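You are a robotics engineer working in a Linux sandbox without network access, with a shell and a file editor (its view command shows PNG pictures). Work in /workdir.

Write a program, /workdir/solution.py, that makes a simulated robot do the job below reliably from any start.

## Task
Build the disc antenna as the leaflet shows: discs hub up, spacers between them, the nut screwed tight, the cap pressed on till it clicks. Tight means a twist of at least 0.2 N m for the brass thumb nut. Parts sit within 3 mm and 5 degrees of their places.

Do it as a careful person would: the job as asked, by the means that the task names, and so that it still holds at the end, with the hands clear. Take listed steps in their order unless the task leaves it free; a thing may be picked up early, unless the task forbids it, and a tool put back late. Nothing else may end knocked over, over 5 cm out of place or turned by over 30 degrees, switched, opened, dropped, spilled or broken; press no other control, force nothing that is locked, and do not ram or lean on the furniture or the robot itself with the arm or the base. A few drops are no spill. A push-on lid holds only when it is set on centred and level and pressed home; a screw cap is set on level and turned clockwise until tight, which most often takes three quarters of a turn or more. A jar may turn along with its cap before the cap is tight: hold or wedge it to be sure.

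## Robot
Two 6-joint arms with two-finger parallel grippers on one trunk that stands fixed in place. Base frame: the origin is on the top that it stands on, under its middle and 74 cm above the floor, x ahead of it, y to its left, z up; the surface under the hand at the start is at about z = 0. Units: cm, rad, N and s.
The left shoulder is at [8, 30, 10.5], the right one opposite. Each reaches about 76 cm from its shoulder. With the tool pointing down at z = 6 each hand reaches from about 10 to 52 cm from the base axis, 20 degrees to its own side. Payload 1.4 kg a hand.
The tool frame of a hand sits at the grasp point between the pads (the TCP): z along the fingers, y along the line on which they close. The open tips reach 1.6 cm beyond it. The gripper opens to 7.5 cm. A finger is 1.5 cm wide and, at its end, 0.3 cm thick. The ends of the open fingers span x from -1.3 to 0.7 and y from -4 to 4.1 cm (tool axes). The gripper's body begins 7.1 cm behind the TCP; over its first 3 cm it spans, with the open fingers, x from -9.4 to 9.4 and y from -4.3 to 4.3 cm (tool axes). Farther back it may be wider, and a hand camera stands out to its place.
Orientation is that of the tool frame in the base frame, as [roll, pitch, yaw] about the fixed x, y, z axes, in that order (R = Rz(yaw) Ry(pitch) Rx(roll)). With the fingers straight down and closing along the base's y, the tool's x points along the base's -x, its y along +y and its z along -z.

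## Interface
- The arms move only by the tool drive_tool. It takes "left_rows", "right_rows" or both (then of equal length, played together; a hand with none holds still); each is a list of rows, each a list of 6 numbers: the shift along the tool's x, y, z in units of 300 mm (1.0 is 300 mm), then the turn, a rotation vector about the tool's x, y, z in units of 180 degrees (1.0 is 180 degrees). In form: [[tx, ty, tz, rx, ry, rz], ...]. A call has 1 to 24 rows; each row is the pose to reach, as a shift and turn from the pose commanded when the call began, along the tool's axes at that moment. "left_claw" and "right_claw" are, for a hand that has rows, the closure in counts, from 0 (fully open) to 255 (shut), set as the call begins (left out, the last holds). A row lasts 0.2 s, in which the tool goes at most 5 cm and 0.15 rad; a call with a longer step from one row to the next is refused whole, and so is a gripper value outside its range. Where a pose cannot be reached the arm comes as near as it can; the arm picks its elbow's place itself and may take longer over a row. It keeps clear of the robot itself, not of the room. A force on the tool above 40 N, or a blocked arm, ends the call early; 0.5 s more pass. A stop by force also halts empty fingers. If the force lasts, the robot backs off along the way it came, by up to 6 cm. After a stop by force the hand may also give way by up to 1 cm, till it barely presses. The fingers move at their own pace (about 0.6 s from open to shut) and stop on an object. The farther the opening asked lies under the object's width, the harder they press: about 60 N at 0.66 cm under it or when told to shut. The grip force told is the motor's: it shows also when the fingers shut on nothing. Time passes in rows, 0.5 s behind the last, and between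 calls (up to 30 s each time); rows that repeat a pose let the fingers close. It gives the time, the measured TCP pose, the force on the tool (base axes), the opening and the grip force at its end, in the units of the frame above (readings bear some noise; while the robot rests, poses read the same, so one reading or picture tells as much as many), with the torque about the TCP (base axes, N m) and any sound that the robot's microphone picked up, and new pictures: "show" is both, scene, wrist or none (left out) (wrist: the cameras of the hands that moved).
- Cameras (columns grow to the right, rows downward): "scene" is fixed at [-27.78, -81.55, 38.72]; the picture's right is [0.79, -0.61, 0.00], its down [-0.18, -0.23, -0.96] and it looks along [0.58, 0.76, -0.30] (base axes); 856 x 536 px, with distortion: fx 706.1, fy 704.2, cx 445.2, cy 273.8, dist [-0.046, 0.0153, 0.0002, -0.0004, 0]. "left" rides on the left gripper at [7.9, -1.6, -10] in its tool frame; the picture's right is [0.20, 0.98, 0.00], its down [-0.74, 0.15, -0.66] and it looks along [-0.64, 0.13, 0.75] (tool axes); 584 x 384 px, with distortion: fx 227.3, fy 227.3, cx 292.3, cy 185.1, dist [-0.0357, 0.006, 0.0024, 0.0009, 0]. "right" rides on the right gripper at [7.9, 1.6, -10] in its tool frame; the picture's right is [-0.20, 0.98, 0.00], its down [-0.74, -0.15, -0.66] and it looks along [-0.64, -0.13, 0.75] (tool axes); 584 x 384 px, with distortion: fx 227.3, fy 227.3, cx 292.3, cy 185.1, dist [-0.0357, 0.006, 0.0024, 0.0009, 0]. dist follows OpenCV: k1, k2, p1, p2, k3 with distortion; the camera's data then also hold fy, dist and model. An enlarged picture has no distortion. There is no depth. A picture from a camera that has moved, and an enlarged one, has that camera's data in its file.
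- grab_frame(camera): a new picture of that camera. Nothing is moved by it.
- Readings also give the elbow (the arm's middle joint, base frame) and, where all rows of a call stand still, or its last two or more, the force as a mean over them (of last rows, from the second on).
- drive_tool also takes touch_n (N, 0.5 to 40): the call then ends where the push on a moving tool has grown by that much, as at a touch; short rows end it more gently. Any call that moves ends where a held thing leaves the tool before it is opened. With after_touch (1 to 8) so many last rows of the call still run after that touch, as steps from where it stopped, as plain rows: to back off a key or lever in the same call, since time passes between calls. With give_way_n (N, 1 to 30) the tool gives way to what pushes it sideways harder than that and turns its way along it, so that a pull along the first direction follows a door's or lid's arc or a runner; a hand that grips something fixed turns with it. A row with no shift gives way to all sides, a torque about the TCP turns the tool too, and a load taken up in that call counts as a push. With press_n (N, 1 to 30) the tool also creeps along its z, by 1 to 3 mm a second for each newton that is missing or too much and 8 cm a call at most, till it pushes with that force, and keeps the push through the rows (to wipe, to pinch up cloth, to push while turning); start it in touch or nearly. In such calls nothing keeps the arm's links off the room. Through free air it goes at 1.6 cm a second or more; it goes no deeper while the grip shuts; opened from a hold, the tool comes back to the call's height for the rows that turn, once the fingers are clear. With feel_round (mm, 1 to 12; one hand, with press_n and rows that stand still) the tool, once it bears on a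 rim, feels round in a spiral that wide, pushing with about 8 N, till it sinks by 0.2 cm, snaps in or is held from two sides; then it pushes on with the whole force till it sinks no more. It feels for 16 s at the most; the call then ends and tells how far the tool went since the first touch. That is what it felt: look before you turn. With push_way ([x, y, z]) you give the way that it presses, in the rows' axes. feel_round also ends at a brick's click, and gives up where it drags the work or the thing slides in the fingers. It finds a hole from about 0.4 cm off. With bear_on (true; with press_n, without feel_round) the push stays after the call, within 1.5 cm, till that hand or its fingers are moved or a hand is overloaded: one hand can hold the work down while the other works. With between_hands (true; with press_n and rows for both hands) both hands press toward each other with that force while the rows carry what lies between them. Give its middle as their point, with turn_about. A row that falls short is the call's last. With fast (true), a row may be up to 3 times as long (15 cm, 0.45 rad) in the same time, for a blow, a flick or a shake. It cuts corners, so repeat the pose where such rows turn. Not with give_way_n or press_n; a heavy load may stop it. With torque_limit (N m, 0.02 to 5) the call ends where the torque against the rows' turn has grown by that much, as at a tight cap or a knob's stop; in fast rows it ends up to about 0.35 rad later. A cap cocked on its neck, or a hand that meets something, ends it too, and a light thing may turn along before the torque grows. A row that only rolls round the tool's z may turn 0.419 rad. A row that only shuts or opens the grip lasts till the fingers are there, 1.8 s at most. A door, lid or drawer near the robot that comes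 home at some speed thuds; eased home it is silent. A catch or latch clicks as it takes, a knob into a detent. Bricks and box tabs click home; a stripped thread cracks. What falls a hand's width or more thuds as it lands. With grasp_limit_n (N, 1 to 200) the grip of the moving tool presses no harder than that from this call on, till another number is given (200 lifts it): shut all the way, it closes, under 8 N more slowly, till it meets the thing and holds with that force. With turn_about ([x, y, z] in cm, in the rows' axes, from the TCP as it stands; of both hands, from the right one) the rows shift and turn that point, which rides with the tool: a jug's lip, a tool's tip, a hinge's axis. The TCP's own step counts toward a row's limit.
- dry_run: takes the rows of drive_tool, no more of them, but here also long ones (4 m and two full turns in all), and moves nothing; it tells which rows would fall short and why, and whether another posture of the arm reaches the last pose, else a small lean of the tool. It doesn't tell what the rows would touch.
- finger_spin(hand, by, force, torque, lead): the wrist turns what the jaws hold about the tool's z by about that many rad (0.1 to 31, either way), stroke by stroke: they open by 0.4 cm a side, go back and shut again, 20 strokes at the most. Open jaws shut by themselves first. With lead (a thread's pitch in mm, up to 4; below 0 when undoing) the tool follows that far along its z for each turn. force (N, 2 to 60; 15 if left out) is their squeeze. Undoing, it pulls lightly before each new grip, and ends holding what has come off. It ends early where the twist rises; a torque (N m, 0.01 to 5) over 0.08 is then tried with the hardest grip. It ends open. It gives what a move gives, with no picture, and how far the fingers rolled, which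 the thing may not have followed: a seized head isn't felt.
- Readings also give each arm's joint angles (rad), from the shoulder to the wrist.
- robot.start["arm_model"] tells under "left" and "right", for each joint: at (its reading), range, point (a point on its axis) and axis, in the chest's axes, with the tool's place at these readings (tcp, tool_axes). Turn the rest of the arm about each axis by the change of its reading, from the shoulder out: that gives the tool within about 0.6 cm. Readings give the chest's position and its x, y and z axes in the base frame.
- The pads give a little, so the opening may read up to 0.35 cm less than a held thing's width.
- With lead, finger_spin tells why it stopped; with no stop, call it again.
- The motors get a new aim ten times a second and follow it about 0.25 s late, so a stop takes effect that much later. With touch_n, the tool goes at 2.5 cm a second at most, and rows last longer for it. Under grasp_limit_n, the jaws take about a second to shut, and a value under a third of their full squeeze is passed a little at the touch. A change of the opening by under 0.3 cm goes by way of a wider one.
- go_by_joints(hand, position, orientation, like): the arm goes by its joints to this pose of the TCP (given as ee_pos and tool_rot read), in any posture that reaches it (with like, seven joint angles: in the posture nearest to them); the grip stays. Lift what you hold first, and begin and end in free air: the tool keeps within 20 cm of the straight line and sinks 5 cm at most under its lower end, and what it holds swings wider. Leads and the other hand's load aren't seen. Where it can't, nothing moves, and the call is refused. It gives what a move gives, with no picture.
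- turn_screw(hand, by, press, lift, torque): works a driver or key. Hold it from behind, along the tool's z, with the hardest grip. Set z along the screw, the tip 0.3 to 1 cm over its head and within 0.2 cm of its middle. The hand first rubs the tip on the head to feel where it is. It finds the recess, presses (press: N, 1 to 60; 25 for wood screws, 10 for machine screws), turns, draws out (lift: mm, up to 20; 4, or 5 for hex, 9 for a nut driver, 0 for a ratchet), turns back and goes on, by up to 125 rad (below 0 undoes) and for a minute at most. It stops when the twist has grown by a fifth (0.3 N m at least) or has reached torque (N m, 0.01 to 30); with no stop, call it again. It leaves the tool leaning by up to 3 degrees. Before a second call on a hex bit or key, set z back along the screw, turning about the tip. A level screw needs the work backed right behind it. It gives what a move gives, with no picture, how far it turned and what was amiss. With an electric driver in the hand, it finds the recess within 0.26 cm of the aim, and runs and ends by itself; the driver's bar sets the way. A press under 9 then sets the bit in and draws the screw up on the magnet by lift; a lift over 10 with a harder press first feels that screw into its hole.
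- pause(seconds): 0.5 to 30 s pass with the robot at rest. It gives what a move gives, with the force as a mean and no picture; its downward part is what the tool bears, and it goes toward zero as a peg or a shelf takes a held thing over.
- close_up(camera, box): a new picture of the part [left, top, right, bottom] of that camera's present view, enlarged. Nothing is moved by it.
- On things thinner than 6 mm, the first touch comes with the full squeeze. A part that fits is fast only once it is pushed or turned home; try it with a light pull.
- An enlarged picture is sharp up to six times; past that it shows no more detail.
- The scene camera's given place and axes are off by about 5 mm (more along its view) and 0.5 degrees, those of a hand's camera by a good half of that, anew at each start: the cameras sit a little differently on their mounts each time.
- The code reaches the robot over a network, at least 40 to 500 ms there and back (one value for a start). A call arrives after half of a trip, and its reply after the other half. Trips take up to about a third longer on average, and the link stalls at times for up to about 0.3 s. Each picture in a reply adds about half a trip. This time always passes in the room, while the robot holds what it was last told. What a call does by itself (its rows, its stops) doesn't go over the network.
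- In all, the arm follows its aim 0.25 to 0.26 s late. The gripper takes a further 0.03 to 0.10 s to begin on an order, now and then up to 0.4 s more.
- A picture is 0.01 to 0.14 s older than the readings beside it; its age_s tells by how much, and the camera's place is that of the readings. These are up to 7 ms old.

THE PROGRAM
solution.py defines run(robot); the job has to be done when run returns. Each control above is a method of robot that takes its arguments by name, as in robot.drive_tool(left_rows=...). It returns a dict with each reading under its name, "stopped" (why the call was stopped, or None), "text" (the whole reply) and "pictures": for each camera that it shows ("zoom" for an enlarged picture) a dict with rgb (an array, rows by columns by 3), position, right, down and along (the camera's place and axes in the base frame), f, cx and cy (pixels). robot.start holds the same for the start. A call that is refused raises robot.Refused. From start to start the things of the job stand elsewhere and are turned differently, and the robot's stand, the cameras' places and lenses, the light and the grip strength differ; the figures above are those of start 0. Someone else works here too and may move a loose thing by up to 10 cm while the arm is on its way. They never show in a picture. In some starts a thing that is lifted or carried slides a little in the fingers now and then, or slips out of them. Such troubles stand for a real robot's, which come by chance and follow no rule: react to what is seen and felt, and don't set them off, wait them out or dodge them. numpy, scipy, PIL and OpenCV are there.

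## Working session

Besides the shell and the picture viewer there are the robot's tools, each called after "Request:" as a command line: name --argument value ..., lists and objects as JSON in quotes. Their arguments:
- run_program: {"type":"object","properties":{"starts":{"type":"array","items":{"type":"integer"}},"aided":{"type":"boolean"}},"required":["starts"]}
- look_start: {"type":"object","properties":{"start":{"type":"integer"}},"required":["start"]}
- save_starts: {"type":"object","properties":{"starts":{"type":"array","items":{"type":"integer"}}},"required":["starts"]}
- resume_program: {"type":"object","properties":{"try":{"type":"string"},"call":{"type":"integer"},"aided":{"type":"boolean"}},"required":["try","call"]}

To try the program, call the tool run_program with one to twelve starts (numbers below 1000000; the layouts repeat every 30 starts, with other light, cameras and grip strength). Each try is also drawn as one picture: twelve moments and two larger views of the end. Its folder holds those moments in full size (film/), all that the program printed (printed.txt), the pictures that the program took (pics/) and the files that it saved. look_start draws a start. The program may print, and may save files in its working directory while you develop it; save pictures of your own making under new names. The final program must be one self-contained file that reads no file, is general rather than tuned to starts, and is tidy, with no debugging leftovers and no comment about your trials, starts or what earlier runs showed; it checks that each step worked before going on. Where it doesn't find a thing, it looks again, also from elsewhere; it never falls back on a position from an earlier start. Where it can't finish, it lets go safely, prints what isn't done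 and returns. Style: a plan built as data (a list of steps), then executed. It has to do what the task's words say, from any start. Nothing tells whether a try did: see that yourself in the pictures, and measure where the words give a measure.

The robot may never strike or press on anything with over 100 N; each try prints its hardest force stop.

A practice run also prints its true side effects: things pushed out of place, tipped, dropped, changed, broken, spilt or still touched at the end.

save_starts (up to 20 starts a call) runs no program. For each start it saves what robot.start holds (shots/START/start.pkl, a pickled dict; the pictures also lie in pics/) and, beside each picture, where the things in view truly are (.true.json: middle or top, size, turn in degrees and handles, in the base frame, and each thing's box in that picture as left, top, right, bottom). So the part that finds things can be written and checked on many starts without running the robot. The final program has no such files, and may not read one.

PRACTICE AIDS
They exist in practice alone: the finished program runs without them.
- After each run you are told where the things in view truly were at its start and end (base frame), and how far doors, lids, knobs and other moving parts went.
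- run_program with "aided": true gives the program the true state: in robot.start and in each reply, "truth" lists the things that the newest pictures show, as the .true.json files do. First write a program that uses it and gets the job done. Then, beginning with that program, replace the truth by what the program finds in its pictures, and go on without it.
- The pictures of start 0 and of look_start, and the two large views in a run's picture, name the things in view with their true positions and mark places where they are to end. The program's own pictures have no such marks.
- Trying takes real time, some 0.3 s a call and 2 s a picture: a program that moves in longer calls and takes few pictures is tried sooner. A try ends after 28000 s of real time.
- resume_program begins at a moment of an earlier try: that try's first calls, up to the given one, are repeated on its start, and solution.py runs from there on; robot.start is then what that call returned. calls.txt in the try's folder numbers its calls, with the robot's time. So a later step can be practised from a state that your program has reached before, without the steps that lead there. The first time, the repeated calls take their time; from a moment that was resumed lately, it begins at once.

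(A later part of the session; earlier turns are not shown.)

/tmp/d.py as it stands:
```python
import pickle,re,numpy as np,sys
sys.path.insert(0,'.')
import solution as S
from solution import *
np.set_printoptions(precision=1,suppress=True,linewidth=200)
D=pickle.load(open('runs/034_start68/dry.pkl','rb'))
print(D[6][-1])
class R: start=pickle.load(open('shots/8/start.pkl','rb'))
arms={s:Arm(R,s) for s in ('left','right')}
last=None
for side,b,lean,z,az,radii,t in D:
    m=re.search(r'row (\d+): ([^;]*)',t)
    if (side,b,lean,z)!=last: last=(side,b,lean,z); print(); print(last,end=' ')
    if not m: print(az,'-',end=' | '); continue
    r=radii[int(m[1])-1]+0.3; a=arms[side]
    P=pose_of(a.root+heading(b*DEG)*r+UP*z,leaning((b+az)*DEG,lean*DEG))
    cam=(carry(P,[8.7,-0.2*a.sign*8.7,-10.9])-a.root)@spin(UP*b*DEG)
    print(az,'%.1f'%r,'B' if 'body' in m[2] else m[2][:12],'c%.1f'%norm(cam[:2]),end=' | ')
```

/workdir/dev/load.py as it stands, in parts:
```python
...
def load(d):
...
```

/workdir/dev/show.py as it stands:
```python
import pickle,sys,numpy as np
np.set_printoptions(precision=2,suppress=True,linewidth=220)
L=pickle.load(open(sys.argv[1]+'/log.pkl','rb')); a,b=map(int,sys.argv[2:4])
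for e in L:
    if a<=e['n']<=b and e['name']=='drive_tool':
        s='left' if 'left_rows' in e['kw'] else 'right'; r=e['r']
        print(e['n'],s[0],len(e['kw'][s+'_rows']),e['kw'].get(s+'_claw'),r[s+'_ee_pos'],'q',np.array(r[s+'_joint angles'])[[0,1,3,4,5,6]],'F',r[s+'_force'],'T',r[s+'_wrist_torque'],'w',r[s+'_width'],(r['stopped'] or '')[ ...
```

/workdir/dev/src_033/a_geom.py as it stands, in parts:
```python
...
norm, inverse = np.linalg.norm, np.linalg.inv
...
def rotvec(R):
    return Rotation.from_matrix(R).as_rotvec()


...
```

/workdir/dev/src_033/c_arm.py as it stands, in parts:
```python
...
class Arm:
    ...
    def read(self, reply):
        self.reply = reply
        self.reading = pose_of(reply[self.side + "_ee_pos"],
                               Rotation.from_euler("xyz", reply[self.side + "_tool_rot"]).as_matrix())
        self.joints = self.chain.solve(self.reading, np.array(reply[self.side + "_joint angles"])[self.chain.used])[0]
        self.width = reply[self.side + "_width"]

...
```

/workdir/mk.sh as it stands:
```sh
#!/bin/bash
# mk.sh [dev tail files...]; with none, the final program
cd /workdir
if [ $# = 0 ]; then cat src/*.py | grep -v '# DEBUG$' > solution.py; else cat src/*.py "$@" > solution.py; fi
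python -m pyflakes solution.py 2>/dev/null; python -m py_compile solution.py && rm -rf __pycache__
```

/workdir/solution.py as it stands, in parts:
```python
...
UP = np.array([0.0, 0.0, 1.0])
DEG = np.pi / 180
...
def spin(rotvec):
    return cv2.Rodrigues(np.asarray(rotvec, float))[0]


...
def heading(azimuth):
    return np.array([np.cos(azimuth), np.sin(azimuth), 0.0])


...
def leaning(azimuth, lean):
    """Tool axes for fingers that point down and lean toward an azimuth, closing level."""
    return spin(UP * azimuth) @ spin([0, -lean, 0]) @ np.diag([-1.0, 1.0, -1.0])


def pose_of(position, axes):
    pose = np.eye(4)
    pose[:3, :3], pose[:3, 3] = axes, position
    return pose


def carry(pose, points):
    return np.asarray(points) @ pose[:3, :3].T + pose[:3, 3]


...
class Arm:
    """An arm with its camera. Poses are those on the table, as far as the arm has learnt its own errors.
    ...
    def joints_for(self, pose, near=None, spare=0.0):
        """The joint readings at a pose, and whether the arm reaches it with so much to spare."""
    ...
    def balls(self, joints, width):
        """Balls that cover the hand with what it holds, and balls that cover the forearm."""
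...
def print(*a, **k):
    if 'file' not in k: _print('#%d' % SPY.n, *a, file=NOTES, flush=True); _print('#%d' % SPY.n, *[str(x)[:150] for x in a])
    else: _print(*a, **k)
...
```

```bash
cd /workdir; sed -i 's/^from solution import \*/from solution import *\nfrom builtins import print/' /tmp/d.py; python /tmp/d.py; rm -f notes.txt
```

```text
left hand would fall short: row 8, 9, 10, 11, 12, 13, 14, 15, 16, 17, 18, 19, 20, 21, 22, 23, 24 (row 8: the arm would meet the robot's body; short by 0.7 cm and 0.0 rad; no clear posture reaches the last pose from here; it does with the tool turned by [0.279, -0.349, 0.279] rad about the base axes)

('left', -50, 32, 2.2) -90 13.3 B c17.5 | -75 13.3 B c14.8 | -60 13.9 B c12.0 | -45 15.1 B c9.3 | -30 16.3 B c6.5 | -15 19.9 B c7.0 | 0 21.7 B c8.7 | 15 22.9 B c11.8 | 30 19.3 B c11.9 | 45 12.1 B c11.3 | 60 13.3 B c14.8 | 75 14.5 B c18.3 | 90 15.1 B c21.4 | 
('left', 0, 32, 2.2) -90 12.7 B c17.1 | -75 12.7 B c14.4 | -60 12.7 B c11.5 | -45 13.9 B c8.7 | -30 16.3 B c6.5 | -15 19.9 B c7.0 | 0 20.5 B c7.5 | 15 17.5 B c7.3 | 30 15.1 B c9.3 | 45 12.1 B c11.3 | 60 13.3 B c14.8 | 75 13.3 B c17.5 | 90 12.7 B c19.5 | 
('left', 0, 32, 6.0) -90 12.1 B c16.7 | -75 13.3 B c14.8 | -60 13.9 B c12.0 | -45 13.3 B c8.5 | -30 18.1 B c7.7 | -15 21.1 B c8.1 | 0 21.1 B c8.1 | 15 17.5 B c7.3 | 30 - | 45 12.7 B c11.5 | 60 13.3 B c14.8 | 75 13.3 B c17.5 | 90 12.1 B c19.1 | 
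('left', 0, 32, 14) -90 19.3 joint 4 at i c21.9 | -75 14.5 joint 4 at i c15.5 | -60 - | -45 - | -30 - | -15 - | 0 - | 15 - | 30 - | 45 - | 60 12.1 joint 4 at i c14.1 | 75 14.5 joint 4 at i c18.3 | 90 19.3 joint 4 at i c24.8 | 
('left', 0, 42, 2.2) -90 18.7 joint 6 at i c21.8 | -75 12.7 B c14.8 | -60 12.7 B c11.9 | -45 16.3 B c10.0 | -30 18.1 B c7.6 | -15 19.3 B c5.9 | 0 18.7 B c5.2 | 15 18.1 B c7.4 | 30 16.9 B c10.2 | 45 12.7 B c11.7 | 60 12.7 B c14.7 | 75 12.7 B c17.5 | 90 18.7 joint 6 at i c24.6 | 
('left', 0, 20, 2.2) -90 12.7 B c16.2 | -75 12.7 B c13.6 | -60 12.7 B c10.8 | -45 - | -30 17.5 B c7.7 | -15 19.9 B c8.1 | 0 19.9 B c8.2 | 15 16.9 B c7.5 | 30 - | 45 12.1 B c10.8 | 60 13.3 B c14.3 | 75 13.3 B c16.9 | 90 12.7 B c18.7 | 
('left', 50, 32, 2.2) -90 15.1 B c18.7 | -75 14.5 B c15.5 | -60 12.7 B c11.5 | -45 18.1 B c11.1 | -30 21.7 B c10.7 | -15 22.3 B c9.3 | 0 20.5 B c7.5 | 15 17.5 B c7.3 | 30 14.5 B c9.0 | 45 14.5 B c12.3 | 60 13.9 B c15.1 | 75 13.3 B c17.5 | 90 13.3 B c20.0 | 
('right', -50, 32, 2.2) -90 13.3 B c20.0 | -75 13.3 B c17.5 | -60 13.3 B c14.8 | -45 14.5 B c12.3 | -30 14.5 B c9.0 | -15 17.5 B c7.3 | 0 20.5 B c7.5 | 15 22.3 B c9.3 | 30 21.1 B c10.2 | 45 18.1 B c11.1 | 60 13.3 B c11.7 | 75 14.5 B c15.5 | 90 14.5 B c18.3 | 
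('right', 0, 32, 2.2) -90 12.7 B c19.5 | -75 13.3 B c17.5 | -60 13.3 B c14.8 | -45 12.1 B c11.3 | -30 15.1 B c9.3 | -15 17.5 B c7.3 | 0 20.5 B c7.5 | 15 19.9 B c7.0 | 30 16.3 B c6.5 | 45 13.9 B c8.7 | 60 12.7 B c11.5 | 75 12.7 B c14.4 | 90 12.7 B c17.1 | 
('right', 0, 32, 6.0) -90 12.1 B c19.1 | -75 13.3 B c17.5 | -60 13.3 B c14.8 | -45 12.7 B c11.5 | -30 - | -15 17.5 B c7.3 | 0 21.1 B c8.1 | 15 21.1 B c8.1 | 30 18.1 B c7.7 | 45 13.3 B c8.5 | 60 13.9 B c12.0 | 75 13.3 B c14.8 | 90 12.1 B c16.7 | 
('right', 0, 32, 14) -90 19.9 joint 4 at i c25.3 | -75 14.5 joint 4 at i c18.3 | -60 12.1 joint 4 at i c14.1 | -45 - | -30 - | -15 - | 0 - | 15 - | 30 - | 45 - | 60 12.1 joint 4 at i c11.3 | 75 14.5 joint 4 at i c15.5 | 90 19.9 joint 4 at i c22.4 | 
('right', 0, 42, 2.2) -90 18.7 joint 6 at i c24.6 | -75 12.7 B c17.5 | -60 13.3 B c15.0 | -45 12.7 B c11.7 | -30 16.9 B c10.2 | -15 18.1 B c7.4 | 0 18.7 B c5.2 | 15 19.3 B c5.9 | 30 18.1 B c7.6 | 45 16.3 B c10.0 | 60 12.7 B c11.9 | 75 12.7 B c14.8 | 90 18.7 joint 6 at i c21.8 | 
('right', 0, 20, 2.2) -90 12.7 B c18.7 | -75 13.3 B c16.9 | -60 13.3 B c14.3 | -45 12.1 B c10.8 | -30 - | -15 16.9 B c7.5 | 0 19.9 B c8.2 | 15 19.9 B c8.1 | 30 17.5 B c7.7 | 45 - | 60 12.7 B c10.8 | 75 12.7 B c13.6 | 90 12.7 B c16.2 | 
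('right', 50, 32, 2.2) -90 15.1 B c21.4 | -75 14.5 B c18.3 | -60 13.3 B c14.8 | -45 12.7 B c11.5 | -30 18.7 B c11.5 | -15 22.3 B c11.3 | 0 21.7 B c8.7 | 15 19.9 B c7.0 | 30 16.3 B c6.5 | 45 15.1 B c9.3 | 60 13.9 B c12.0 | 75 13.3 B c14.8 | 90 13.9 B c17.9 | 
```

```bash
cd /workdir; cat > /tmp/d.py <<'E'
import pickle,re,numpy as np,sys
sys.path.insert(0,'.')
from solution import *
from builtins import print
np.set_printoptions(precision=1,suppress=True,linewidth=200)
D=pickle.load(open('runs/034_start68/dry.pkl','rb'))
class R: start=pickle.load(open('shots/8/start.pkl','rb'))
arms={s:Arm(R,s) for s in ('left','right')}
for side,b,lean,z,az,radii,t in D:
    m=re.search(r'row (\d+): ([^;]*)',t)
    if not m or 'body' not in m[2] or side!='left': continue
    r=radii[int(m[1])-1]+0.3; a=arms[side]
    P=pose_of(a.root+heading(b*DEG)*r+UP*z,leaning((b+az)*DEG,lean*DEG))
    cam=(carry(P,[8.7,-0.2*a.sign*8.7,-10.9])-a.root)
    q=a.joints_for(P)[0]
    if r>14: print(b,lean,z,az,'r %.1f'%r,'cam',cam,'in link1',cam@spin(UP*q[0]),'q',np.round(q,2).tolist())
print(a.chain.points,a.chain.limits)
E
python /tmp/d.py; rm -f notes.txt
```

```text
-50 32 2.2 -45 r 15.1 cam [9.1 1.7 6.8] in link1 [ 8.6 -3.5  6.8] q [0.57, -0.68, 2.7, 0.84, 1.08, -1.02]
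-50 32 2.2 -30 r 16.3 cam [6.5 0.2 6.8] in link1 [ 5.2 -3.9  6.8] q [0.66, -0.74, 2.73, 0.71, 1.21, -0.65]
-50 32 2.2 -15 r 19.9 cam [ 5.7 -4.1  6.8] in link1 [ 1.1 -6.9  6.8] q [0.78, -0.6, 2.7, 0.51, 1.39, -0.3]
-50 32 2.2 0 r 21.7 cam [ 4.2 -7.7  6.8] in link1 [-3.2 -8.1  6.8] q [0.87, -0.52, 2.67, 0.43, 1.57, -0.0]
-50 32 2.2 15 r 22.9 cam [  2.9 -11.4   6.8] in link1 [-7.5 -9.1  6.8] q [0.95, -0.43, 2.63, 0.41, 1.75, 0.29]
-50 32 2.2 30 r 19.3 cam [ -0.6 -11.9   6.8] in link1 [-10.6  -5.5   6.8] q [1.04, -0.57, 2.68, 0.58, 1.92, 0.61]
-50 32 2.2 75 r 14.5 cam [ -1.9 -18.2   6.8] in link1 [-17.8  -4.4   6.8] q [1.23, -0.44, 2.59, 1.05, 2.13, 1.68]
-50 32 2.2 90 r 15.1 cam [  0.7 -21.4   6.8] in link1 [-19.6  -8.5   6.8] q [1.2, -0.3, 2.51, 1.13, 2.1, 1.95]
0 32 2.2 -30 r 16.3 cam [4.  5.1 6.8] in link1 [2.9 5.8 6.8] q [-0.21, -0.74, 2.73, 0.71, 1.21, -0.65]
0 32 2.2 -15 r 19.9 cam [6.7 1.7 6.8] in link1 [6.6 2.3 6.8] q [-0.09, -0.6, 2.7, 0.51, 1.39, -0.3]
0 32 2.2 0 r 20.5 cam [ 7.3 -1.7  6.8] in link1 [ 7.3 -1.7  6.8] q [-0.0, -0.58, 2.7, 0.47, 1.57, -0.0]
0 32 2.2 15 r 17.5 cam [ 5.2 -5.1  6.8] in link1 [ 4.7 -5.6  6.8] q [0.1, -0.74, 2.75, 0.6, 1.76, 0.31]
0 32 2.2 30 r 15.1 cam [ 4.6 -8.1  6.8] in link1 [ 2.6 -8.9  6.8] q [0.23, -0.81, 2.75, 0.77, 1.94, 0.68]
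0 32 6.0 -30 r 18.1 cam [ 5.8  5.1 10.6] in link1 [ 4.8  6.1 10.6] q [-0.18, -0.67, 2.56, 0.8, 1.22, -0.63]
0 32 6.0 -15 r 21.1 cam [ 7.9  1.7 10.6] in link1 [ 7.8  2.4 10.6] q [-0.08, -0.58, 2.54, 0.65, 1.39, -0.29]
0 32 6.0 0 r 21.1 cam [ 7.9 -1.7 10.6] in link1 [ 7.9 -1.7 10.6] q [-0.0, -0.6, 2.55, 0.63, 1.57, -0.0]
0 32 6.0 15 r 17.5 cam [ 5.2 -5.1 10.6] in link1 [ 4.7 -5.6 10.6] q [0.1, -0.76, 2.6, 0.77, 1.76, 0.31]
0 42 2.2 -45 r 16.3 cam [5.3 8.5 4.5] in link1 [ 0.8 10.   4.5] q [-0.48, -0.66, 2.74, 0.79, 0.88, -1.17]
0 42 2.2 -30 r 18.1 cam [5.3 5.4 4.5] in link1 [3.3 6.8 4.5] q [-0.34, -0.77, 2.8, 0.58, 1.04, -0.71]
0 42 2.2 -15 r 19.3 cam [5.6 1.9 4.5] in link1 [5.2 2.8 4.5] q [-0.17, -0.83, 2.84, 0.44, 1.29, -0.33]
0 42 2.2 0 r 18.7 cam [ 4.9 -1.7  4.5] in link1 [ 4.9 -1.7  4.5] q [-0.0, -0.93, 2.87, 0.46, 1.57, -0.0]
0 42 2.2 15 r 18.1 cam [ 5.3 -5.2  4.5] in link1 [ 4.2 -6.1  4.5] q [0.19, -0.92, 2.86, 0.52, 1.87, 0.35]
0 42 2.2 30 r 16.9 cam [ 5.9 -8.4  4.5] in link1 [ 2.4 -9.9  4.5] q [0.37, -0.84, 2.82, 0.65, 2.12, 0.75]
0 20 2.2 -30 r 17.5 cam [6.3 4.4 9.5] in link1 [6.1 4.7 9.5] q [-0.05, -0.47, 2.59, 0.73, 1.38, -0.54]
0 20 2.2 -15 r 19.9 cam [8.  1.4 9.5] in link1 [7.9 1.6 9.5] q [-0.02, -0.38, 2.54, 0.64, 1.47, -0.27]
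0 20 2.2 0 r 19.9 cam [ 8.  -1.7  9.5] in link1 [ 8.  -1.7  9.5] q [-0.0, -0.38, 2.55, 0.63, 1.57, -0.0]
0 20 2.2 15 r 16.9 cam [ 5.9 -4.8  9.5] in link1 [ 5.7 -4.9  9.5] q [0.03, -0.53, 2.62, 0.71, 1.67, 0.27]
50 32 2.2 -90 r 15.1 cam [-1.5 18.7  6.8] in link1 [-17.9   5.4   6.8] q [-1.2, -0.3, 2.51, 1.13, 1.04, -1.95]
50 32 2.2 -75 r 14.5 cam [-3.3 15.1  6.8] in link1 [-15.3   1.9   6.8] q [-1.23, -0.44, 2.59, 1.05, 1.02, -1.68]
50 32 2.2 -45 r 18.1 cam [-1.3 11.   6.8] in link1 [-10.4   3.6   6.8] q [-1.12, -0.53, 2.65, 0.71, 1.1, -0.95]
50 32 2.2 -30 r 21.7 cam [ 2.2 10.5  6.8] in link1 [-7.8  7.4  6.8] q [-1.02, -0.44, 2.62, 0.51, 1.24, -0.59]
50 32 2.2 -15 r 22.3 cam [4.6 8.1 6.8] in link1 [-3.9  8.4  6.8] q [-0.95, -0.47, 2.64, 0.43, 1.39, -0.29]
50 32 2.2 0 r 20.5 cam [6.1 4.5 6.8] in link1 [0.4 7.5 6.8] q [-0.87, -0.58, 2.7, 0.47, 1.57, -0.0]
50 32 2.2 15 r 17.5 cam [7.3 0.7 6.8] in link1 [4.7 5.6 6.8] q [-0.77, -0.74, 2.75, 0.6, 1.76, 0.31]
50 32 2.2 30 r 14.5 cam [ 8.7 -2.1  6.8] in link1 [8.3 3.4 6.8] q [-0.63, -0.84, 2.76, 0.8, 1.95, 0.69]
50 32 2.2 45 r 14.5 cam [12.2 -1.8  6.8] in link1 [11.3  4.9  6.8] q [-0.55, -0.71, 2.71, 0.87, 2.06, 1.03]
[[ 6.  30.   6.4]
 [ 8.  30.  10.5]
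 [19.1 29.9 34.5]
 [44.2 29.8 37.1]
 [48.2 29.8 29.7]
 [44.3 29.8 26.2]] [[-2.6  3. ]
 [-1.5  2.1]
 [ 0.4  3.1]
 [-1.5  1.5]
 [ 0.   3.1]
 [-2.1  2.1]]
```

```bash
cd /workdir; ls shots/8 shots/8/pics; cat > /tmp/d.py <<'E'
import json,glob,numpy as np
for s in range(30):
    T={}
    for f in glob.glob(f'shots/{s}/pics/*.true.json'):
        d=json.load(open(f)); d=d if isinstance(d,list) else d.get('things',d)
        for t in d:
            c=t.get('centre') or t.get('middle')
            if c: T[(t['name'],round(c[0]),round(c[1]))]=c
    out=[]
    for (n,_,_),c in T.items():
        if any(k in n for k in('disc','spacer','nut','cap')) and 'tray' not in n:
            b=np.array([6,30*np.sign(c[1])]); v=np.array(c[:2])-b
            out.append((round(float(np.linalg.norm(v)),1),int(np.degrees(np.arctan2(v[1],v[0]))*np.sign(c[1])),n.split()[-2]+n.split()[-1][0]))
    print(s,len(out),sorted(out)[:3],sorted(out)[-1])
E
python /tmp/d.py
```

```text
shots/8:
pics
start.pkl

shots/8/pics:
000_left.json
000_left.png
000_left.true.json
000_right.json
000_right.png
000_right.true.json
000_scene.json
000_scene.png
000_scene.true.json
0 13 [(18.6, -19, 'goldd'), (18.8, 13, 'whites'), (19.3, 29, 'whites')] (35.7, 28, 'tipc')
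1 13 [(16.8, -1, 'whites'), (18.0, 21, 'blacks'), (18.4, -24, 'whites')] (32.5, -14, 'copperd')
2 13 [(12.1, 11, 'whites'), (14.3, -24, 'goldd'), (15.1, 38, 'whites')] (31.5, -31, 'copperd')
3 12 [(20.5, 10, 'whites'), (23.8, -15, 'goldd'), (24.2, 27, 'whites')] (40.2, -26, 'copperd')
4 13 [(16.6, -5, 'whites'), (17.7, -19, 'whites'), (18.7, 10, 'goldd')] (34.7, 8, 'tipc')
5 13 [(12.6, 20, 'whites'), (13.2, -4, 'whites'), (13.7, -3, 'goldd')] (29.2, -26, 'copperd')
6 13 [(21.9, -6, 'whites'), (22.3, 11, 'whites'), (23.2, -9, 'goldd')] (39.8, -19, 'copperd')
7 12 [(16.8, -7, 'blacks'), (17.0, 5, 'silverd'), (20.0, -36, 'whites')] (35.5, -27, 'silverd')
8 12 [(11.9, 9, 'silverd'), (13.3, -22, 'blacks'), (16.9, -39, 'whites')] (31.1, -31, 'silverd')
9 13 [(18.1, 16, 'goldd'), (18.2, 8, 'blacks'), (18.6, -13, 'whites')] (33.8, -18, 'silverd')
10 12 [(21.9, 3, 'blacks'), (22.5, -14, 'whites'), (23.5, -11, 'silverd')] (38.2, -17, 'silverd')
11 13 [(21.9, 6, 'whites'), (23.5, -10, 'goldd'), (23.8, 23, 'whites')] (39.4, -23, 'copperd')
12 13 [(16.6, 17, 'blacks'), (16.8, -1, 'whites'), (18.3, 9, 'goldd')] (32.2, -15, 'copperd')
13 13 [(16.8, -1, 'whites'), (18.0, 21, 'blacks'), (18.4, -24, 'whites')] (32.1, 12, 'tipc')
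14 13 [(18.1, -11, 'blacks'), (18.3, 4, 'silverd'), (21.2, -27, 'whites')] (35.2, -25, 'silverd')
15 13 [(20.4, -2, 'blacks'), (21.3, -18, 'whites'), (22.1, -4, 'silverd')] (38.2, 0, 'tipc')
16 12 [(22.1, 4, 'blacks'), (22.3, 13, 'goldd'), (22.4, -13, 'whites')] (36.7, -6, 'thumbn')
17 13 [(16.4, 13, 'goldd'), (17.4, 0, 'whites'), (18.7, 21, 'blacks')] (32.6, -10, 'silverd')
18 11 [(16.8, -3, 'silverd'), (17.6, -3, 'blacks'), (17.7, -15, 'whites')] (33.4, -20, 'silverd')
19 13 [(21.9, 20, 'whites'), (22.7, 4, 'whites'), (24.4, -13, 'goldd')] (41.0, -22, 'copperd')
20 13 [(17.0, -8, 'whites'), (17.4, 14, 'whites'), (18.6, 1, 'goldd')] (33.5, -19, 'copperd')
21 12 [(16.8, -1, 'whites'), (17.9, 9, 'goldd'), (18.0, 21, 'blacks')] (33.3, 15, 'tipc')
22 12 [(16.9, 4, 'whites'), (18.0, 21, 'blacks'), (18.5, -31, 'silverd')] (32.3, -14, 'copperd')
23 13 [(12.1, 11, 'whites'), (14.9, -25, 'goldd'), (16.2, 40, 'whites')] (32.0, -34, 'copperd')
24 12 [(12.9, 3, 'silverd'), (17.8, -42, 'whites'), (18.2, 45, 'goldd')] (33.4, -27, 'silverd')
25 12 [(15.7, -10, 'silverd'), (17.5, 7, 'blacks'), (17.8, -21, 'whites')] (33.6, -20, 'silverd')
26 13 [(15.8, 11, 'whites'), (18.5, -13, 'goldd'), (19.3, 29, 'whites')] (35.8, 24, 'tipc')
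27 13 [(17.3, -7, 'whites'), (17.3, 10, 'whites'), (18.6, 1, 'goldd')] (33.8, 20, 'tipc')
28 13 [(20.8, -1, 'whites'), (22.3, 11, 'whites'), (23.0, -4, 'goldd')] (40.2, 17, 'tipc')
29 13 [(21.9, 6, 'whites'), (23.5, -10, 'goldd'), (23.8, 23, 'whites')] (40.1, 24, 'tipc')
```

```bash
cd /workdir; cat > /tmp/d.py <<'E'
import pickle,glob,numpy as np,re
for d in sorted(glob.glob('runs/03[13]_*')):
    L=pickle.load(open(d+'/log.pkl','rb'))
    az={int(m[1]):m[2] for m in re.finditer(r'#(\d+) azimuth (\S+ \S+ lean \S+)',open(d+'/notes.txt').read())}
    for e in L:
        for s,y in (('left',30),('right',-30)):
            if e['name']=='drive_tool' and e['kw'].get(s+'_claw')==255:
                p=np.array(e['r'][s+'_ee_pos']); r=np.hypot(p[0]-6,p[1]-y)
                if r<15.5: print(d,e['n'],s,p,'r %.1f'%r,e['r'][s+'_joint angles'],az[max(k for k in az if k<e['n'])],e['r'][s+'_width'])
E
python /tmp/d.py
cat > dev/e41.py <<'E'

def main(robot):
    out = []
    arm = Arm(robot, 'left'); side = 'left'
    for bearing in (10, -25):
        for lean in (10, 20, 26, 32, 38, 44):
            for az in (-100, -90, -80, -70, -60, -50, -40, 30, 40, 50, 60, 70, 80, 90, 100):
                    z = 2.2
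                    radii = np.r_[30, np.arange(15, 8, -0.25)][:24]
                    poses = [pose_of(arm.root + heading(bearing * DEG) * r + UP * z, leaning((bearing + az) * DEG, lean * DEG)) for r in radii]
                    steps = [inverse(arm.order) @ p for p in poses]
                    rows = [np.r_[s[:3, 3] / 30, rotvec(s[:3, :3]) / np.pi].tolist() for s in steps]
                    try: text = robot.dry_run(**{side + '_rows': rows})['text']
                    except robot.Refused as e: text = 'REF ' + str(e)
                    out.append((side, bearing, lean, z, az, radii, text))
    pickle.dump(out, open('dry.pkl', 'wb'))
E
./mk.sh dev/hook.py dev/e41.py
```

```text
runs/031_start32 95 right [ 17.88 -39.63   2.35] r 15.3 [-0.333, -0.552, 0.0, 2.641, 0.935, 2.133, 1.382] -60 0.30 lean 32.00 1.37
runs/031_start32 182 right [ 17.44 -32.94   2.08] r 11.8 [-0.665, -0.506, 0.0, 2.627, 1.18, 1.045, -1.894] 80 2.99 lean 32.00 1.28
runs/031_start32 227 left [19.41 24.36  2.31] r 14.5 [0.791, -0.564, 0.0, 2.649, 0.981, 2.157, 1.463] 60 0.31 lean 32.00 1.41
runs/033_start62 97 right [ 17.75 -39.73   2.39] r 15.3 [-0.337, -0.557, 0.0, 2.642, 0.941, 2.138, 1.396] -60 0.30 lean 32.00 1.33
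runs/033_start62 184 right [ 17.35 -32.83   2.09] r 11.7 [-0.653, -0.515, 0.0, 2.63, 1.18, 1.049, -1.874] 80 3.71 lean 32.00 1.28
runs/033_start62 230 left [19.49 24.21  2.28] r 14.7 [0.789, -0.55, 0.0, 2.646, 0.974, 2.154, 1.456] 60 0.32 lean 32.00 1.4
```

Request:
run_program --starts '[68]' --aided true

```text
start 68: the program ran to its end; ended at 67 s after 180 calls; force stops 0; side effects: none; picture: runs/035_start68/film.png
truly, at the start (base frame, cm): antenna foot middle [17.3, 12.4, 10.4], turned -10.0 degrees; large silver disc middle [30.1, 43.1, 1.0], turned -89.0 degrees; short white spacer middle [17.9, -13.2, 1.0], turned -88.0 degrees; copper disc middle [31.5, 32.6, 1.0], turned -89.0 degrees; short white spacer middle [19.0, -19.2, 1.0], turned -50.0 degrees; gold disc middle [18.4, 44.1, 1.0], turned -89.0 degrees; long black spacer middle [18.3, -25.0, 1.4], turned 167.0 degrees; small silver disc middle [17.7, 31.9, 1.0], turned -89.0 degrees; long black spacer middle [24.4, -12.9, 1.4], turned -88.0 degrees; long black spacer middle [24.7, -19.9, 1.4], turned -88.0 degrees; small silver disc middle [32.5, -13.7, 1.0], turned -88.0 degrees; brass thumb nut middle [32.7, -20.9, 1.1], turned -88.0 degrees; red tip cap middle [34.7, -25.7, 1.2], turned -94.0 degrees; spacer tray middle [25.9, -19.9, 0.6], turned -88.0 degrees; red test lead middle [28.1, -42.0, 0.3]; disc tray middle [24.7, 38.2, 0.6], turned -89.0 degrees
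truly, at the end (base frame, cm): antenna foot middle [17.3, 12.4, 10.4], turned -10.0 degrees; large silver disc middle [30.1, 43.1, 1.0], turned -89.0 degrees; short white spacer middle [17.9, -13.2, 1.0], turned -88.0 degrees; copper disc middle [31.5, 32.6, 1.0], turned -89.0 degrees; short white spacer middle [19.0, -19.2, 1.0], turned -50.0 degrees; gold disc middle [18.4, 44.1, 1.0], turned -89.0 degrees; long black spacer middle [18.3, -25.0, 1.4], turned 167.0 degrees; small silver disc middle [17.7, 31.9, 1.0], turned -89.0 degrees; long black spacer middle [24.4, -12.9, 1.4], turned -88.0 degrees; long black spacer middle [24.7, -19.9, 1.4], turned -88.0 degrees; small silver disc middle [32.5, -13.7, 1.0], turned -88.0 degrees; brass thumb nut middle [32.7, -20.9, 1.1], turned -88.0 degrees; red tip cap middle [34.7, -25.7, 1.2], turned -94.0 degrees; red test lead middle [28.1, -42.0, 0.3]; spacer tray middle [25.9, -19.9, 0.6], turned -88.0 degrees; disc tray middle [24.7, 38.2, 0.6], turned -89.0 degrees
```

```bash
cd /workdir; cat > /tmp/d.py <<'E'
import pickle,re,numpy as np,sys
sys.path.insert(0,'.')
from solution import *
from builtins import print
D=pickle.load(open('runs/035_start68/dry.pkl','rb'))
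class R: start=pickle.load(open('shots/8/start.pkl','rb'))
a=Arm(R,'left'); last=None
for side,b,lean,z,az,radii,t in D:
    m=re.search(r'row (\d+): ([^;]*)',t)
    if (side,b,lean,z)!=last: last=(side,b,lean,z); print(); print(last[1:3],end=' ')
    if not m: print(az,'-',end=' | '); continue
    r=radii[int(m[1])-1]+0.25
    P=pose_of(a.root+heading(b*DEG)*r+UP*z,leaning((b+az)*DEG,lean*DEG))
    hand,_=a.balls(a.joints_for(P)[0],2.7); d=np.hypot(norm(hand[:,:2]-a.root[:2],axis=1),0)-hand[:,3]
    print(az,'%.1f'%r,'B' if 'body' in m[2] else m[2][6],'%d:%.1f'%(d.argmin(),d.min()),end=' | ')
E
python /tmp/d.py; rm -f notes.txt
```

```text
(10, 10) -100 13.2 B 17:7.9 | -90 13.0 B 14:7.8 | -80 12.8 B 14:7.5 | -70 12.8 B 14:7.5 | -60 12.5 B 14:7.4 | -50 11.5 B 26:6.0 | -40 14.2 B 26:5.7 | 30 11.5 B 26:5.8 | 40 10.5 B 16:6.0 | 50 11.8 B 16:6.9 | 60 12.5 B 16:7.4 | 70 13.0 B 16:7.7 | 80 13.0 B 16:7.7 | 90 13.0 B 16:7.8 | 100 13.2 B 19:7.9 | 
(10, 20) -100 13.2 B 17:7.9 | -90 13.0 B 17:7.9 | -80 13.0 B 14:7.6 | -70 13.0 B 14:7.3 | -60 13.0 B 14:7.1 | -50 12.2 B 14:6.3 | -40 13.8 B 26:5.5 | 30 11.8 B 28:6.0 | 40 11.5 B 16:5.7 | 50 12.5 B 16:6.6 | 60 13.0 B 16:7.1 | 70 13.2 B 16:7.5 | 80 13.2 B 16:7.8 | 90 13.0 B 19:7.9 | 100 13.0 B 19:7.7 | 
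(10, 26) -100 13.0 B 20:7.7 | -90 13.0 B 17:7.8 | -80 13.0 B 14:7.6 | -70 13.0 B 14:7.1 | -60 13.0 B 14:6.7 | -50 12.5 B 14:6.1 | -40 12.5 B 26:5.3 | 30 11.5 B 25:5.0 | 40 11.8 B 16:5.3 | 50 12.8 B 16:6.3 | 60 13.2 B 16:7.0 | 70 13.2 B 16:7.4 | 80 13.0 B 16:7.6 | 90 13.0 B 19:7.8 | 100 13.0 B 22:7.7 | 
(10, 32) -100 15.2 6 20:10.1 | -90 13.0 B 17:7.8 | -80 13.0 B 17:7.7 | -70 13.0 B 14:7.0 | -60 13.0 B 14:6.5 | -50 14.8 B 14:7.8 | -40 15.2 B 26:6.5 | 30 14.2 B 25:6.3 | 40 12.2 B 16:5.2 | 50 12.8 B 16:5.8 | 60 13.2 B 16:6.7 | 70 13.2 B 16:7.3 | 80 13.0 B 19:7.7 | 90 12.8 B 19:7.6 | 100 15.2 6 22:10.1 | 
(10, 38) -100 15.2 6 20:10.6 | -90 15.2 6 20:10.2 | -80 13.0 B 17:7.6 | -70 13.0 B 14:7.0 | -60 13.2 B 14:6.5 | -50 15.2 B 14:7.9 | -40 15.2 B 26:6.6 | 30 15.2 B 25:6.1 | 40 12.5 B 16:4.8 | 50 12.8 B 16:5.4 | 60 13.2 B 16:6.5 | 70 13.2 B 16:7.3 | 80 12.8 B 19:7.4 | 90 15.0 6 22:10.0 | 100 15.2 6 22:10.6 | 
(10, 44) -100 30.2 6 20:25.3 | -90 15.2 6 17:10.6 | -80 14.8 6 17:9.4 | -70 13.0 B 14:7.1 | -60 13.2 B 14:6.4 | -50 15.2 B 14:7.5 | -40 15.2 B 26:6.6 | 30 15.2 B 25:5.2 | 40 13.0 B 16:4.8 | 50 12.8 B 16:5.1 | 60 13.0 B 16:6.1 | 70 13.0 B 16:7.1 | 80 14.8 6 19:9.4 | 90 15.2 6 19:10.6 | 100 30.2 6 22:25.3 | 
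(-25, 10) -100 13.2 B 17:7.9 | -90 13.0 B 14:7.8 | -80 12.8 B 14:7.5 | -70 12.8 B 14:7.5 | -60 12.5 B 14:7.4 | -50 11.8 B 26:6.1 | -40 14.2 B 26:5.7 | 30 11.5 B 26:5.8 | 40 10.5 B 16:6.0 | 50 11.8 B 16:6.9 | 60 12.5 B 16:7.4 | 70 13.0 B 16:7.7 | 80 13.0 B 16:7.7 | 90 13.0 B 16:7.8 | 100 13.2 B 19:7.9 | 
(-25, 20) -100 13.2 B 17:7.9 | -90 13.0 B 17:7.9 | -80 13.0 B 14:7.6 | -70 13.0 B 14:7.3 | -60 13.0 B 14:7.1 | -50 12.2 B 14:6.3 | -40 13.8 B 26:5.5 | 30 11.8 B 28:6.0 | 40 11.5 B 16:5.7 | 50 12.5 B 16:6.6 | 60 13.2 B 16:7.4 | 70 13.5 B 16:7.8 | 80 13.2 B 16:7.8 | 90 13.0 B 19:7.9 | 100 13.0 B 19:7.7 | 
(-25, 26) -100 13.2 B 20:7.9 | -90 13.0 B 17:7.8 | -80 13.0 B 14:7.6 | -70 13.0 B 14:7.1 | -60 13.0 B 14:6.7 | -50 12.5 B 14:6.1 | -40 12.5 B 26:5.3 | 30 11.5 B 25:5.0 | 40 11.8 B 16:5.3 | 50 12.8 B 16:6.3 | 60 13.2 B 16:7.0 | 70 13.5 B 16:7.6 | 80 13.0 B 16:7.6 | 90 13.0 B 19:7.8 | 100 13.0 B 22:7.7 | 
(-25, 32) -100 15.2 6 20:10.1 | -90 13.0 B 17:7.8 | -80 13.0 B 17:7.7 | -70 13.0 B 14:7.0 | -60 13.0 B 14:6.5 | -50 12.5 B 14:5.6 | -40 12.5 B 14:5.4 | 30 15.2 B 25:7.3 | 40 15.2 B 25:8.1 | 50 13.0 B 16:6.1 | 60 13.5 B 16:7.0 | 70 13.2 B 16:7.3 | 80 13.0 B 19:7.7 | 90 12.8 B 19:7.6 | 100 15.2 6 22:10.1 | 
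(-25, 38) -100 15.2 6 20:10.6 | -90 15.2 6 20:10.2 | -80 13.0 B 17:7.6 | -70 13.0 B 14:7.0 | -60 12.8 B 14:6.0 | -50 12.2 B 14:4.9 | -40 14.5 B 26:6.3 | 30 15.2 B 25:6.1 | 40 15.2 B 25:7.3 | 50 13.2 B 16:5.9 | 60 13.2 B 16:6.5 | 70 13.2 B 16:7.3 | 80 12.8 B 19:7.4 | 90 15.2 6 22:10.2 | 100 15.2 6 22:10.6 | 
(-25, 44) -100 30.2 6 20:25.3 | -90 15.2 6 17:10.6 | -80 15.2 6 17:9.8 | -70 13.0 B 14:7.1 | -60 12.8 B 14:5.9 | -50 12.2 B 14:4.6 | -40 14.5 B 25:6.2 | 30 15.2 B 25:5.2 | 40 15.2 B 25:6.8 | 50 13.5 B 16:5.8 | 60 13.0 B 16:6.1 | 70 13.0 B 16:7.1 | 80 14.5 6 19:9.2 | 90 15.2 6 19:10.6 | 100 30.2 6 22:25.3 | 
```

```bash
cd /workdir; cat > /tmp/d.py <<'E'
import pickle,glob,numpy as np,re
for d in sorted(glob.glob('runs/033_*')):
    L=pickle.load(open(d+'/log.pkl','rb')); last=None; out=[]
    steps={int(m[1]):m[2] for m in re.finditer(r'#(\d+) ===== (.*) real',open(d+'/notes.txt').read())}
    for e in L:
        for t in e['r'].get('truth') or []:
            if t['name']=='antenna foot':
                v=np.r_[t['centre'][:2],t['yaw']/10]
                if last is None or np.abs(v-last).max()>0.25: out.append((e['n'],t['centre'][:2],t['yaw'],t.get('tilt'))); last=v
    print(d[-2:],[k for k,v in steps.items() if 'screw' in v or 'cap' in v],out)
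E
python /tmp/d.py; awk '/===== screw/,0' runs/033_start76/notes.txt | grep -v learn | tail -42 | cut -c1-150
```

```text
62 [658, 905] [(1, [21.3, -12.8], 173.0, 0), (901, [21.0, -13.0], 168.0, 0)]
63 [590, 830] [(1, [39.2, -9.9], 137.0, 0)]
64 [603, 843] [(1, [39.3, -4.5], -7.0, 0), (839, [38.9, -4.3], -12.0, 0)]
66 [] [(1, [36.7, -1.5], -120.0, 0)]
67 [582, 823] [(1, [18.1, 13.3], -69.0, 0), (817, [18.0, 13.0], -71.0, 0), (819, [17.5, 12.6], -79.0, 0)]
68 [] [(1, [17.3, 12.4], -10.0, 0)]
71 [622, 861] [(1, [21.3, -11.1], 117.0, 0), (857, [21.0, -11.4], 113.0, 0)]
74 [595, 863] [(1, [38.0, 5.5], 84.0, 0)]
75 [598, 838] [(1, [41.7, 5.2], -27.0, 0)]
76 [575, 815] [(1, [42.0, 7.1], 92.0, 0), (632, [41.9, 7.3], 89.0, 0), (801, [41.6, 7.5], 86.0, 0), (803, [41.3, 7.9], 82.0, 0), (810, [41.2, 8.1], 79.0, 0)]
88 [570, 810] [(1, [20.0, -11.0], 63.0, 0), (805, [19.6, -11.1], 60.0, 0)]
89 [582, 821] [(1, [29.2, -13.3], -10.0, 0)]
#818 inspect red cap score 0.45 [-0.   -0.24 -0.17] [-7.36  5.2 ]
#818 sighting 1.99 [ 26.1 -49.8   0. ]
#819 inspect red cap score 0.46 [-1.82 -0.02  0.01] [-5.9   3.07]
#821 sighting 0.00 [ 41.62 -31.6    0.4 ]
#822 inspect red cap score 0.87 [-0.22  0.07  0.44] [-0.65 -2.5 ]
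#822 azimuth 0 0.00 lean 40.00 []
#824 inspect red cap score 0.86 [ 0.21 -0.32  0.1 ] [-0.75 -2.5 ]
#827 inspect red cap score 0.79 [ 0.07  0.04 -0.04] [-0.36 -1.37]
#830 down [ 0.01  0.14  0.01 -0.02 -0.11  0.12]
#831 gripped 1.28 59.90
#834 held score 0.91 [ 0.81 -0.01  1.9 ] [ 0.03  0.13 -0.1 ] [ 0.25 -0.92 -0.21] 1.28
#836 held score 0.85 [ 0.82 -0.01  1.88] [ 0.04  0.01 -0.07] [-0.01 -0.09  0.01] 1.28
#837 on rod brass thumb nut score 0.71 [ 0.06  1.2  -0.01] [1.21 0.85 0.  ]
#838 on rod brass thumb nut score 0.85 [ 0.2   1.25 -0.09] [0.12 0.08 0.  ]
#838 press on the cap till it clicks: the right camera does not see the rod where it was
#841 held score 0.89 [ 0.82 -0.01  1.88] [ 0.05  0.01 -0.08] [ 0.02 -0.14 -0.02] 1.28
#843 foot (0.5, None)
#845 foot (0.6462472081184387, array([40.69,  8.69,  1.2 ]))
#847 foot (0.6462472081184387, array([40.69,  8.69,  1.2 ]))
#850 foot (0.6462472081184387, array([40.69,  8.69,  1.2 ]))
#852 foot (0.6462472081184387, array([40.69,  8.69,  1.2 ]))
#854 foot (0.6462472081184387, array([40.69,  8.69,  1.2 ]))
#856 foot (0.6462472081184387, array([40.69,  8.69,  1.2 ]))
#860 on rod brass thumb nut score 0.87 [-0.38  0.08 -0.15] [0.02 0.02 0.  ]
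#862 on rod brass thumb nut score 0.85 [-0.03 -0.09  0.12] [-0.14 -0.34  0.  ]
#864 on rod brass thumb nut score 0.74 [-0.11 -0.02  0.06] [ 0.28 -0.58  0.  ]
#867 held score 0.85 [ 0.83 -0.01  1.88] [ 0.05  0.01 -0.08] [-0.08  0.01  0.07] 1.28
#868 on rod brass thumb nut score 0.80 [-0.03  0.29  0.02] [0.06 0.69 0.  ]
#871 on rod brass thumb nut score 0.78 [ 0.17 -0.06  0.16] [-0.07  0.08  0.  ]
#875 held score 0.90 [ 0.83 -0.    1.88] [ 0.05  0.01 -0.09] [-0.06  0.03  0.05] 1.28
#876 on rod brass thumb nut score 0.77 [-0.04 -0.09 -0.03] [0.04 0.17 0.  ]
#880 enter (0, 0) [ 0.13 -0.03 -0.84 -0.09  0.04 -0.05] [11.95 -0.33  7.2 ] -0.02
#881 held score 0.85 [ 0.82 -0.01  1.89] [ 0.05  0.01 -0.09] [ 0.04  0.05 -0.03] 1.28
#882 press 0.00 -0.08 [7.1, 7.1, 7.3] 1.28
#883 press 0.30 -0.00 [5.5, 5.3, 9.3] 1.28
#884 press 0.60 0.06 [4.5, 5.0, 9.7] 1.28
#885 press 0.90 0.14 [2.3, 2.6, 11.6] 1.28
#886 press 1.20 0.20 [0.1, 0.1, 12.3] 1.28
#887 !! ['heard: snap']
#887 press 1.50 0.33 [0.0, 0.5, 13.8] 1.28
#891 on rod red cap score 0.85 [ 0.2  -0.21  0.03] [-0.12 -1.15  0.  ]
#892 The antenna is built.
```

```bash
cd /workdir; for s in 76 67; do awk '/===== screw/,/===== press/' runs/033_start$s/notes.txt | grep -v learn | tail -24 | cut -c1-150; done; python dev/show.py runs/033_start76 798 811 | cut -c1-200; sed -n 1,30p runs/033_start76/pics/8*_right.json | head -5
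```

```text
#773 twist 0.14 0.00 gap 0.00 2.33
#774 twist 0.14 0.03 gap 0.00 2.33
#775 twist 0.12 -0.03 gap 0.00 2.33
#776 twist 0.17 0.01 gap 0.00 2.33
#779 nut 0.79 disc 0.84 gap -0.02 (0.00) [0.03 0.01 0.03]
#782 twist 0.11 -0.02 gap 0.00 2.32
#783 twist 0.09 -0.01 gap 0.00 2.32
#784 twist 0.18 0.03 gap 0.00 2.32
#785 twist 0.17 -0.00 gap 0.00 2.32
#788 nut 0.78 disc 0.85 gap -0.03 (0.00) [-0.02 -0.   -0.01]
#791 twist 0.09 -0.05 gap 0.00 2.33
#792 twist 0.17 0.06 gap 0.00 2.33
#793 twist 0.25 0.10 gap 0.00 2.33
#794 twist 0.31 0.14 gap 0.00 2.33
#797 nut 0.79 disc 0.83 gap -0.01 (0.00) [-0.21  0.1  -0.03]
#800 twist 0.18 0.05 gap 0.00 2.30
#801 twist 0.28 0.17 gap 0.00 2.30
#802 twist 0.37 0.22 gap 0.00 2.30
#803 twist 0.38 0.22 gap 0.00 2.30
#806 nut 0.81 disc 0.85 gap -0.01 (0.00) [-0.36  0.42 -0.05]
#809 twist 0.41 0.28 gap 0.00 2.35
#810 twist 0.42 0.32 gap 0.00 2.35
#811 twist 0.50 0.35 gap 0.00 2.35
#815 ===== press on the cap till it clicks real 1479 cpu 64
#781 twist 0.12 -0.00 gap 0.00 2.31
#782 twist 0.10 -0.01 gap 0.00 2.31
#783 twist 0.12 -0.01 gap 0.00 2.31
#784 twist 0.17 0.00 gap 0.00 2.31
#787 nut 0.72 disc 0.88 gap -0.01 (0.00) [-0.   -0.03  0.02]
#790 twist 0.11 -0.01 gap 0.00 2.34
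#791 twist 0.10 -0.02 gap 0.00 2.29
#792 twist 0.19 0.06 gap 0.00 2.29
#793 twist 0.19 0.01 gap 0.00 2.29
#796 nut 0.77 disc 0.86 gap -0.03 (0.00) [ 0.03  0.   -0.04]
#799 twist 0.12 0.00 gap 0.00 2.35
#800 twist 0.14 0.03 gap 0.00 2.31
#801 twist 0.23 0.10 gap 0.00 2.31
#802 twist 0.28 0.11 gap 0.00 2.31
#805 nut 0.77 disc 0.87 gap -0.02 (0.00) [-0.02 -0.03 -0.04]
#808 twist 0.30 0.18 gap 0.00 2.35
#809 twist 0.28 0.17 gap 0.00 2.35
#810 twist 0.40 0.27 gap 0.00 2.35
#811 twist 0.45 0.28 gap 0.00 2.35
#814 nut 0.76 disc 0.86 gap -0.03 (0.00) [-0.12  0.04 -0.07]
#817 twist 0.37 0.25 gap 0.00 2.32
#818 twist 0.47 0.36 gap 0.00 2.32
#819 twist 0.54 0.40 gap 0.00 2.32
#823 ===== press on the cap till it clicks real 1567 cpu 65
798 l 2 None [40.94, 7.32, 19.48] q [0.67 0.35 1.17 1.23 2.   0.79] F [6.3, -5.2, 3.1] T [-0.04, 0.12, -0.08] w 3.82 
799 l 4 255 [40.95, 7.31, 19.47] q [0.67 0.35 1.17 1.23 2.   0.79] F [2.3, -0.8, -0.4] T [-0.04, 0.18, -0.1] w 2.3 
800 l 6 None [41.05, 7.58, 19.55] q [0.61 0.22 1.36 1.   1.77 0.33] F [6.5, -5.0, 2.0] T [0.1, 0.17, 0.16] w 2.3 
801 l 6 None [41.17, 7.94, 19.62] q [ 0.54  0.19  1.4   0.95  1.49 -0.08] F [5.3, -4.0, 0.2] T [0.05, 0.1, 0.29] w 2.3 
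802 l 5 None [41.22, 8.29, 19.63] q [ 0.48  0.24  1.32  1.05  1.28 -0.43] F [-7.5, 2.0, -3.1] T [0.09, -0.02, 0.31] w 2.3 
803 l 5 None [41.32, 8.48, 19.6] q [ 0.43  0.34  1.19  1.23  1.1  -0.81] F [-8.5, 1.0, 0.8] T [0.28, -0.06, 0.29] w 2.3 
804 l 4 126 [41.26, 8.25, 19.7] q [ 0.43  0.34  1.19  1.23  1.08 -0.83] F [-6.6, 2.8, -4.5] T [0.07, 0.01, 0.08] w 3.8 
805 l 19 None [40.94, 7.33, 19.79] q [0.67 0.34 1.17 1.23 1.99 0.79] F [-4.8, 6.3, -6.0] T [-0.08, 0.02, -0.05] w 3.8 
807 l 2 None [40.58, 7.75, 19.53] q [0.67 0.33 1.19 1.23 2.   0.79] F [7.0, -4.8, 4.0] T [-0.01, 0.09, -0.03] w 3.8 
808 l 4 255 [40.59, 7.71, 19.53] q [0.67 0.33 1.2  1.22 2.   0.8 ] F [5.5, -4.8, 4.8] T [-0.09, 0.13, -0.14] w 2.35 
809 l 6 None [40.75, 8.09, 19.59] q [0.61 0.2  1.38 1.   1.78 0.35] F [4.9, -5.8, 1.7] T [0.03, -0.29, 0.39] w 2.35 
810 l 6 None [40.71, 8.5, 19.62] q [ 0.53  0.17  1.42  0.96  1.5  -0.08] F [-7.2, 2.9, -2.4] T [-0.09, -0.25, 0.39] w 2.35 
811 l 5 None [40.88, 8.76, 19.62] q [ 0.47  0.22  1.35  1.04  1.28 -0.43] F [-7.2, 1.9, -0.7] T [-0.15, -0.43, 0.44] w 2.35 
{"position": [13.74, -28.98, 25.59], "right": [0.1709, 0.9847, 0.0324], "down": [0.6405, -0.136, 0.7559], "along": [0.7487, -0.1084, -0.6539], "f": 227.3, "cx": 292.3, "cy": 185.1, "fy": 227.3, "dist": [-0.0357, 0.006, 0.0024, 0.0009, 0], "model": "radial", "age_s": 0.09}
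{"position": [26.12, -28.82, 25.13], "right": [0.1785, 0.9834, 0.0334], "down": [0.6317, -0.1406, 0.7624], "along": [0.7544, -0.115, -0.6463], "f": 227.3, "cx": 292.3, "cy": 185.1, "fy": 227.3, "dist": [-0.0357, 0.006, 0.0024, 0.0009, 0], "model": "radial", "age_s": 0.084}
```

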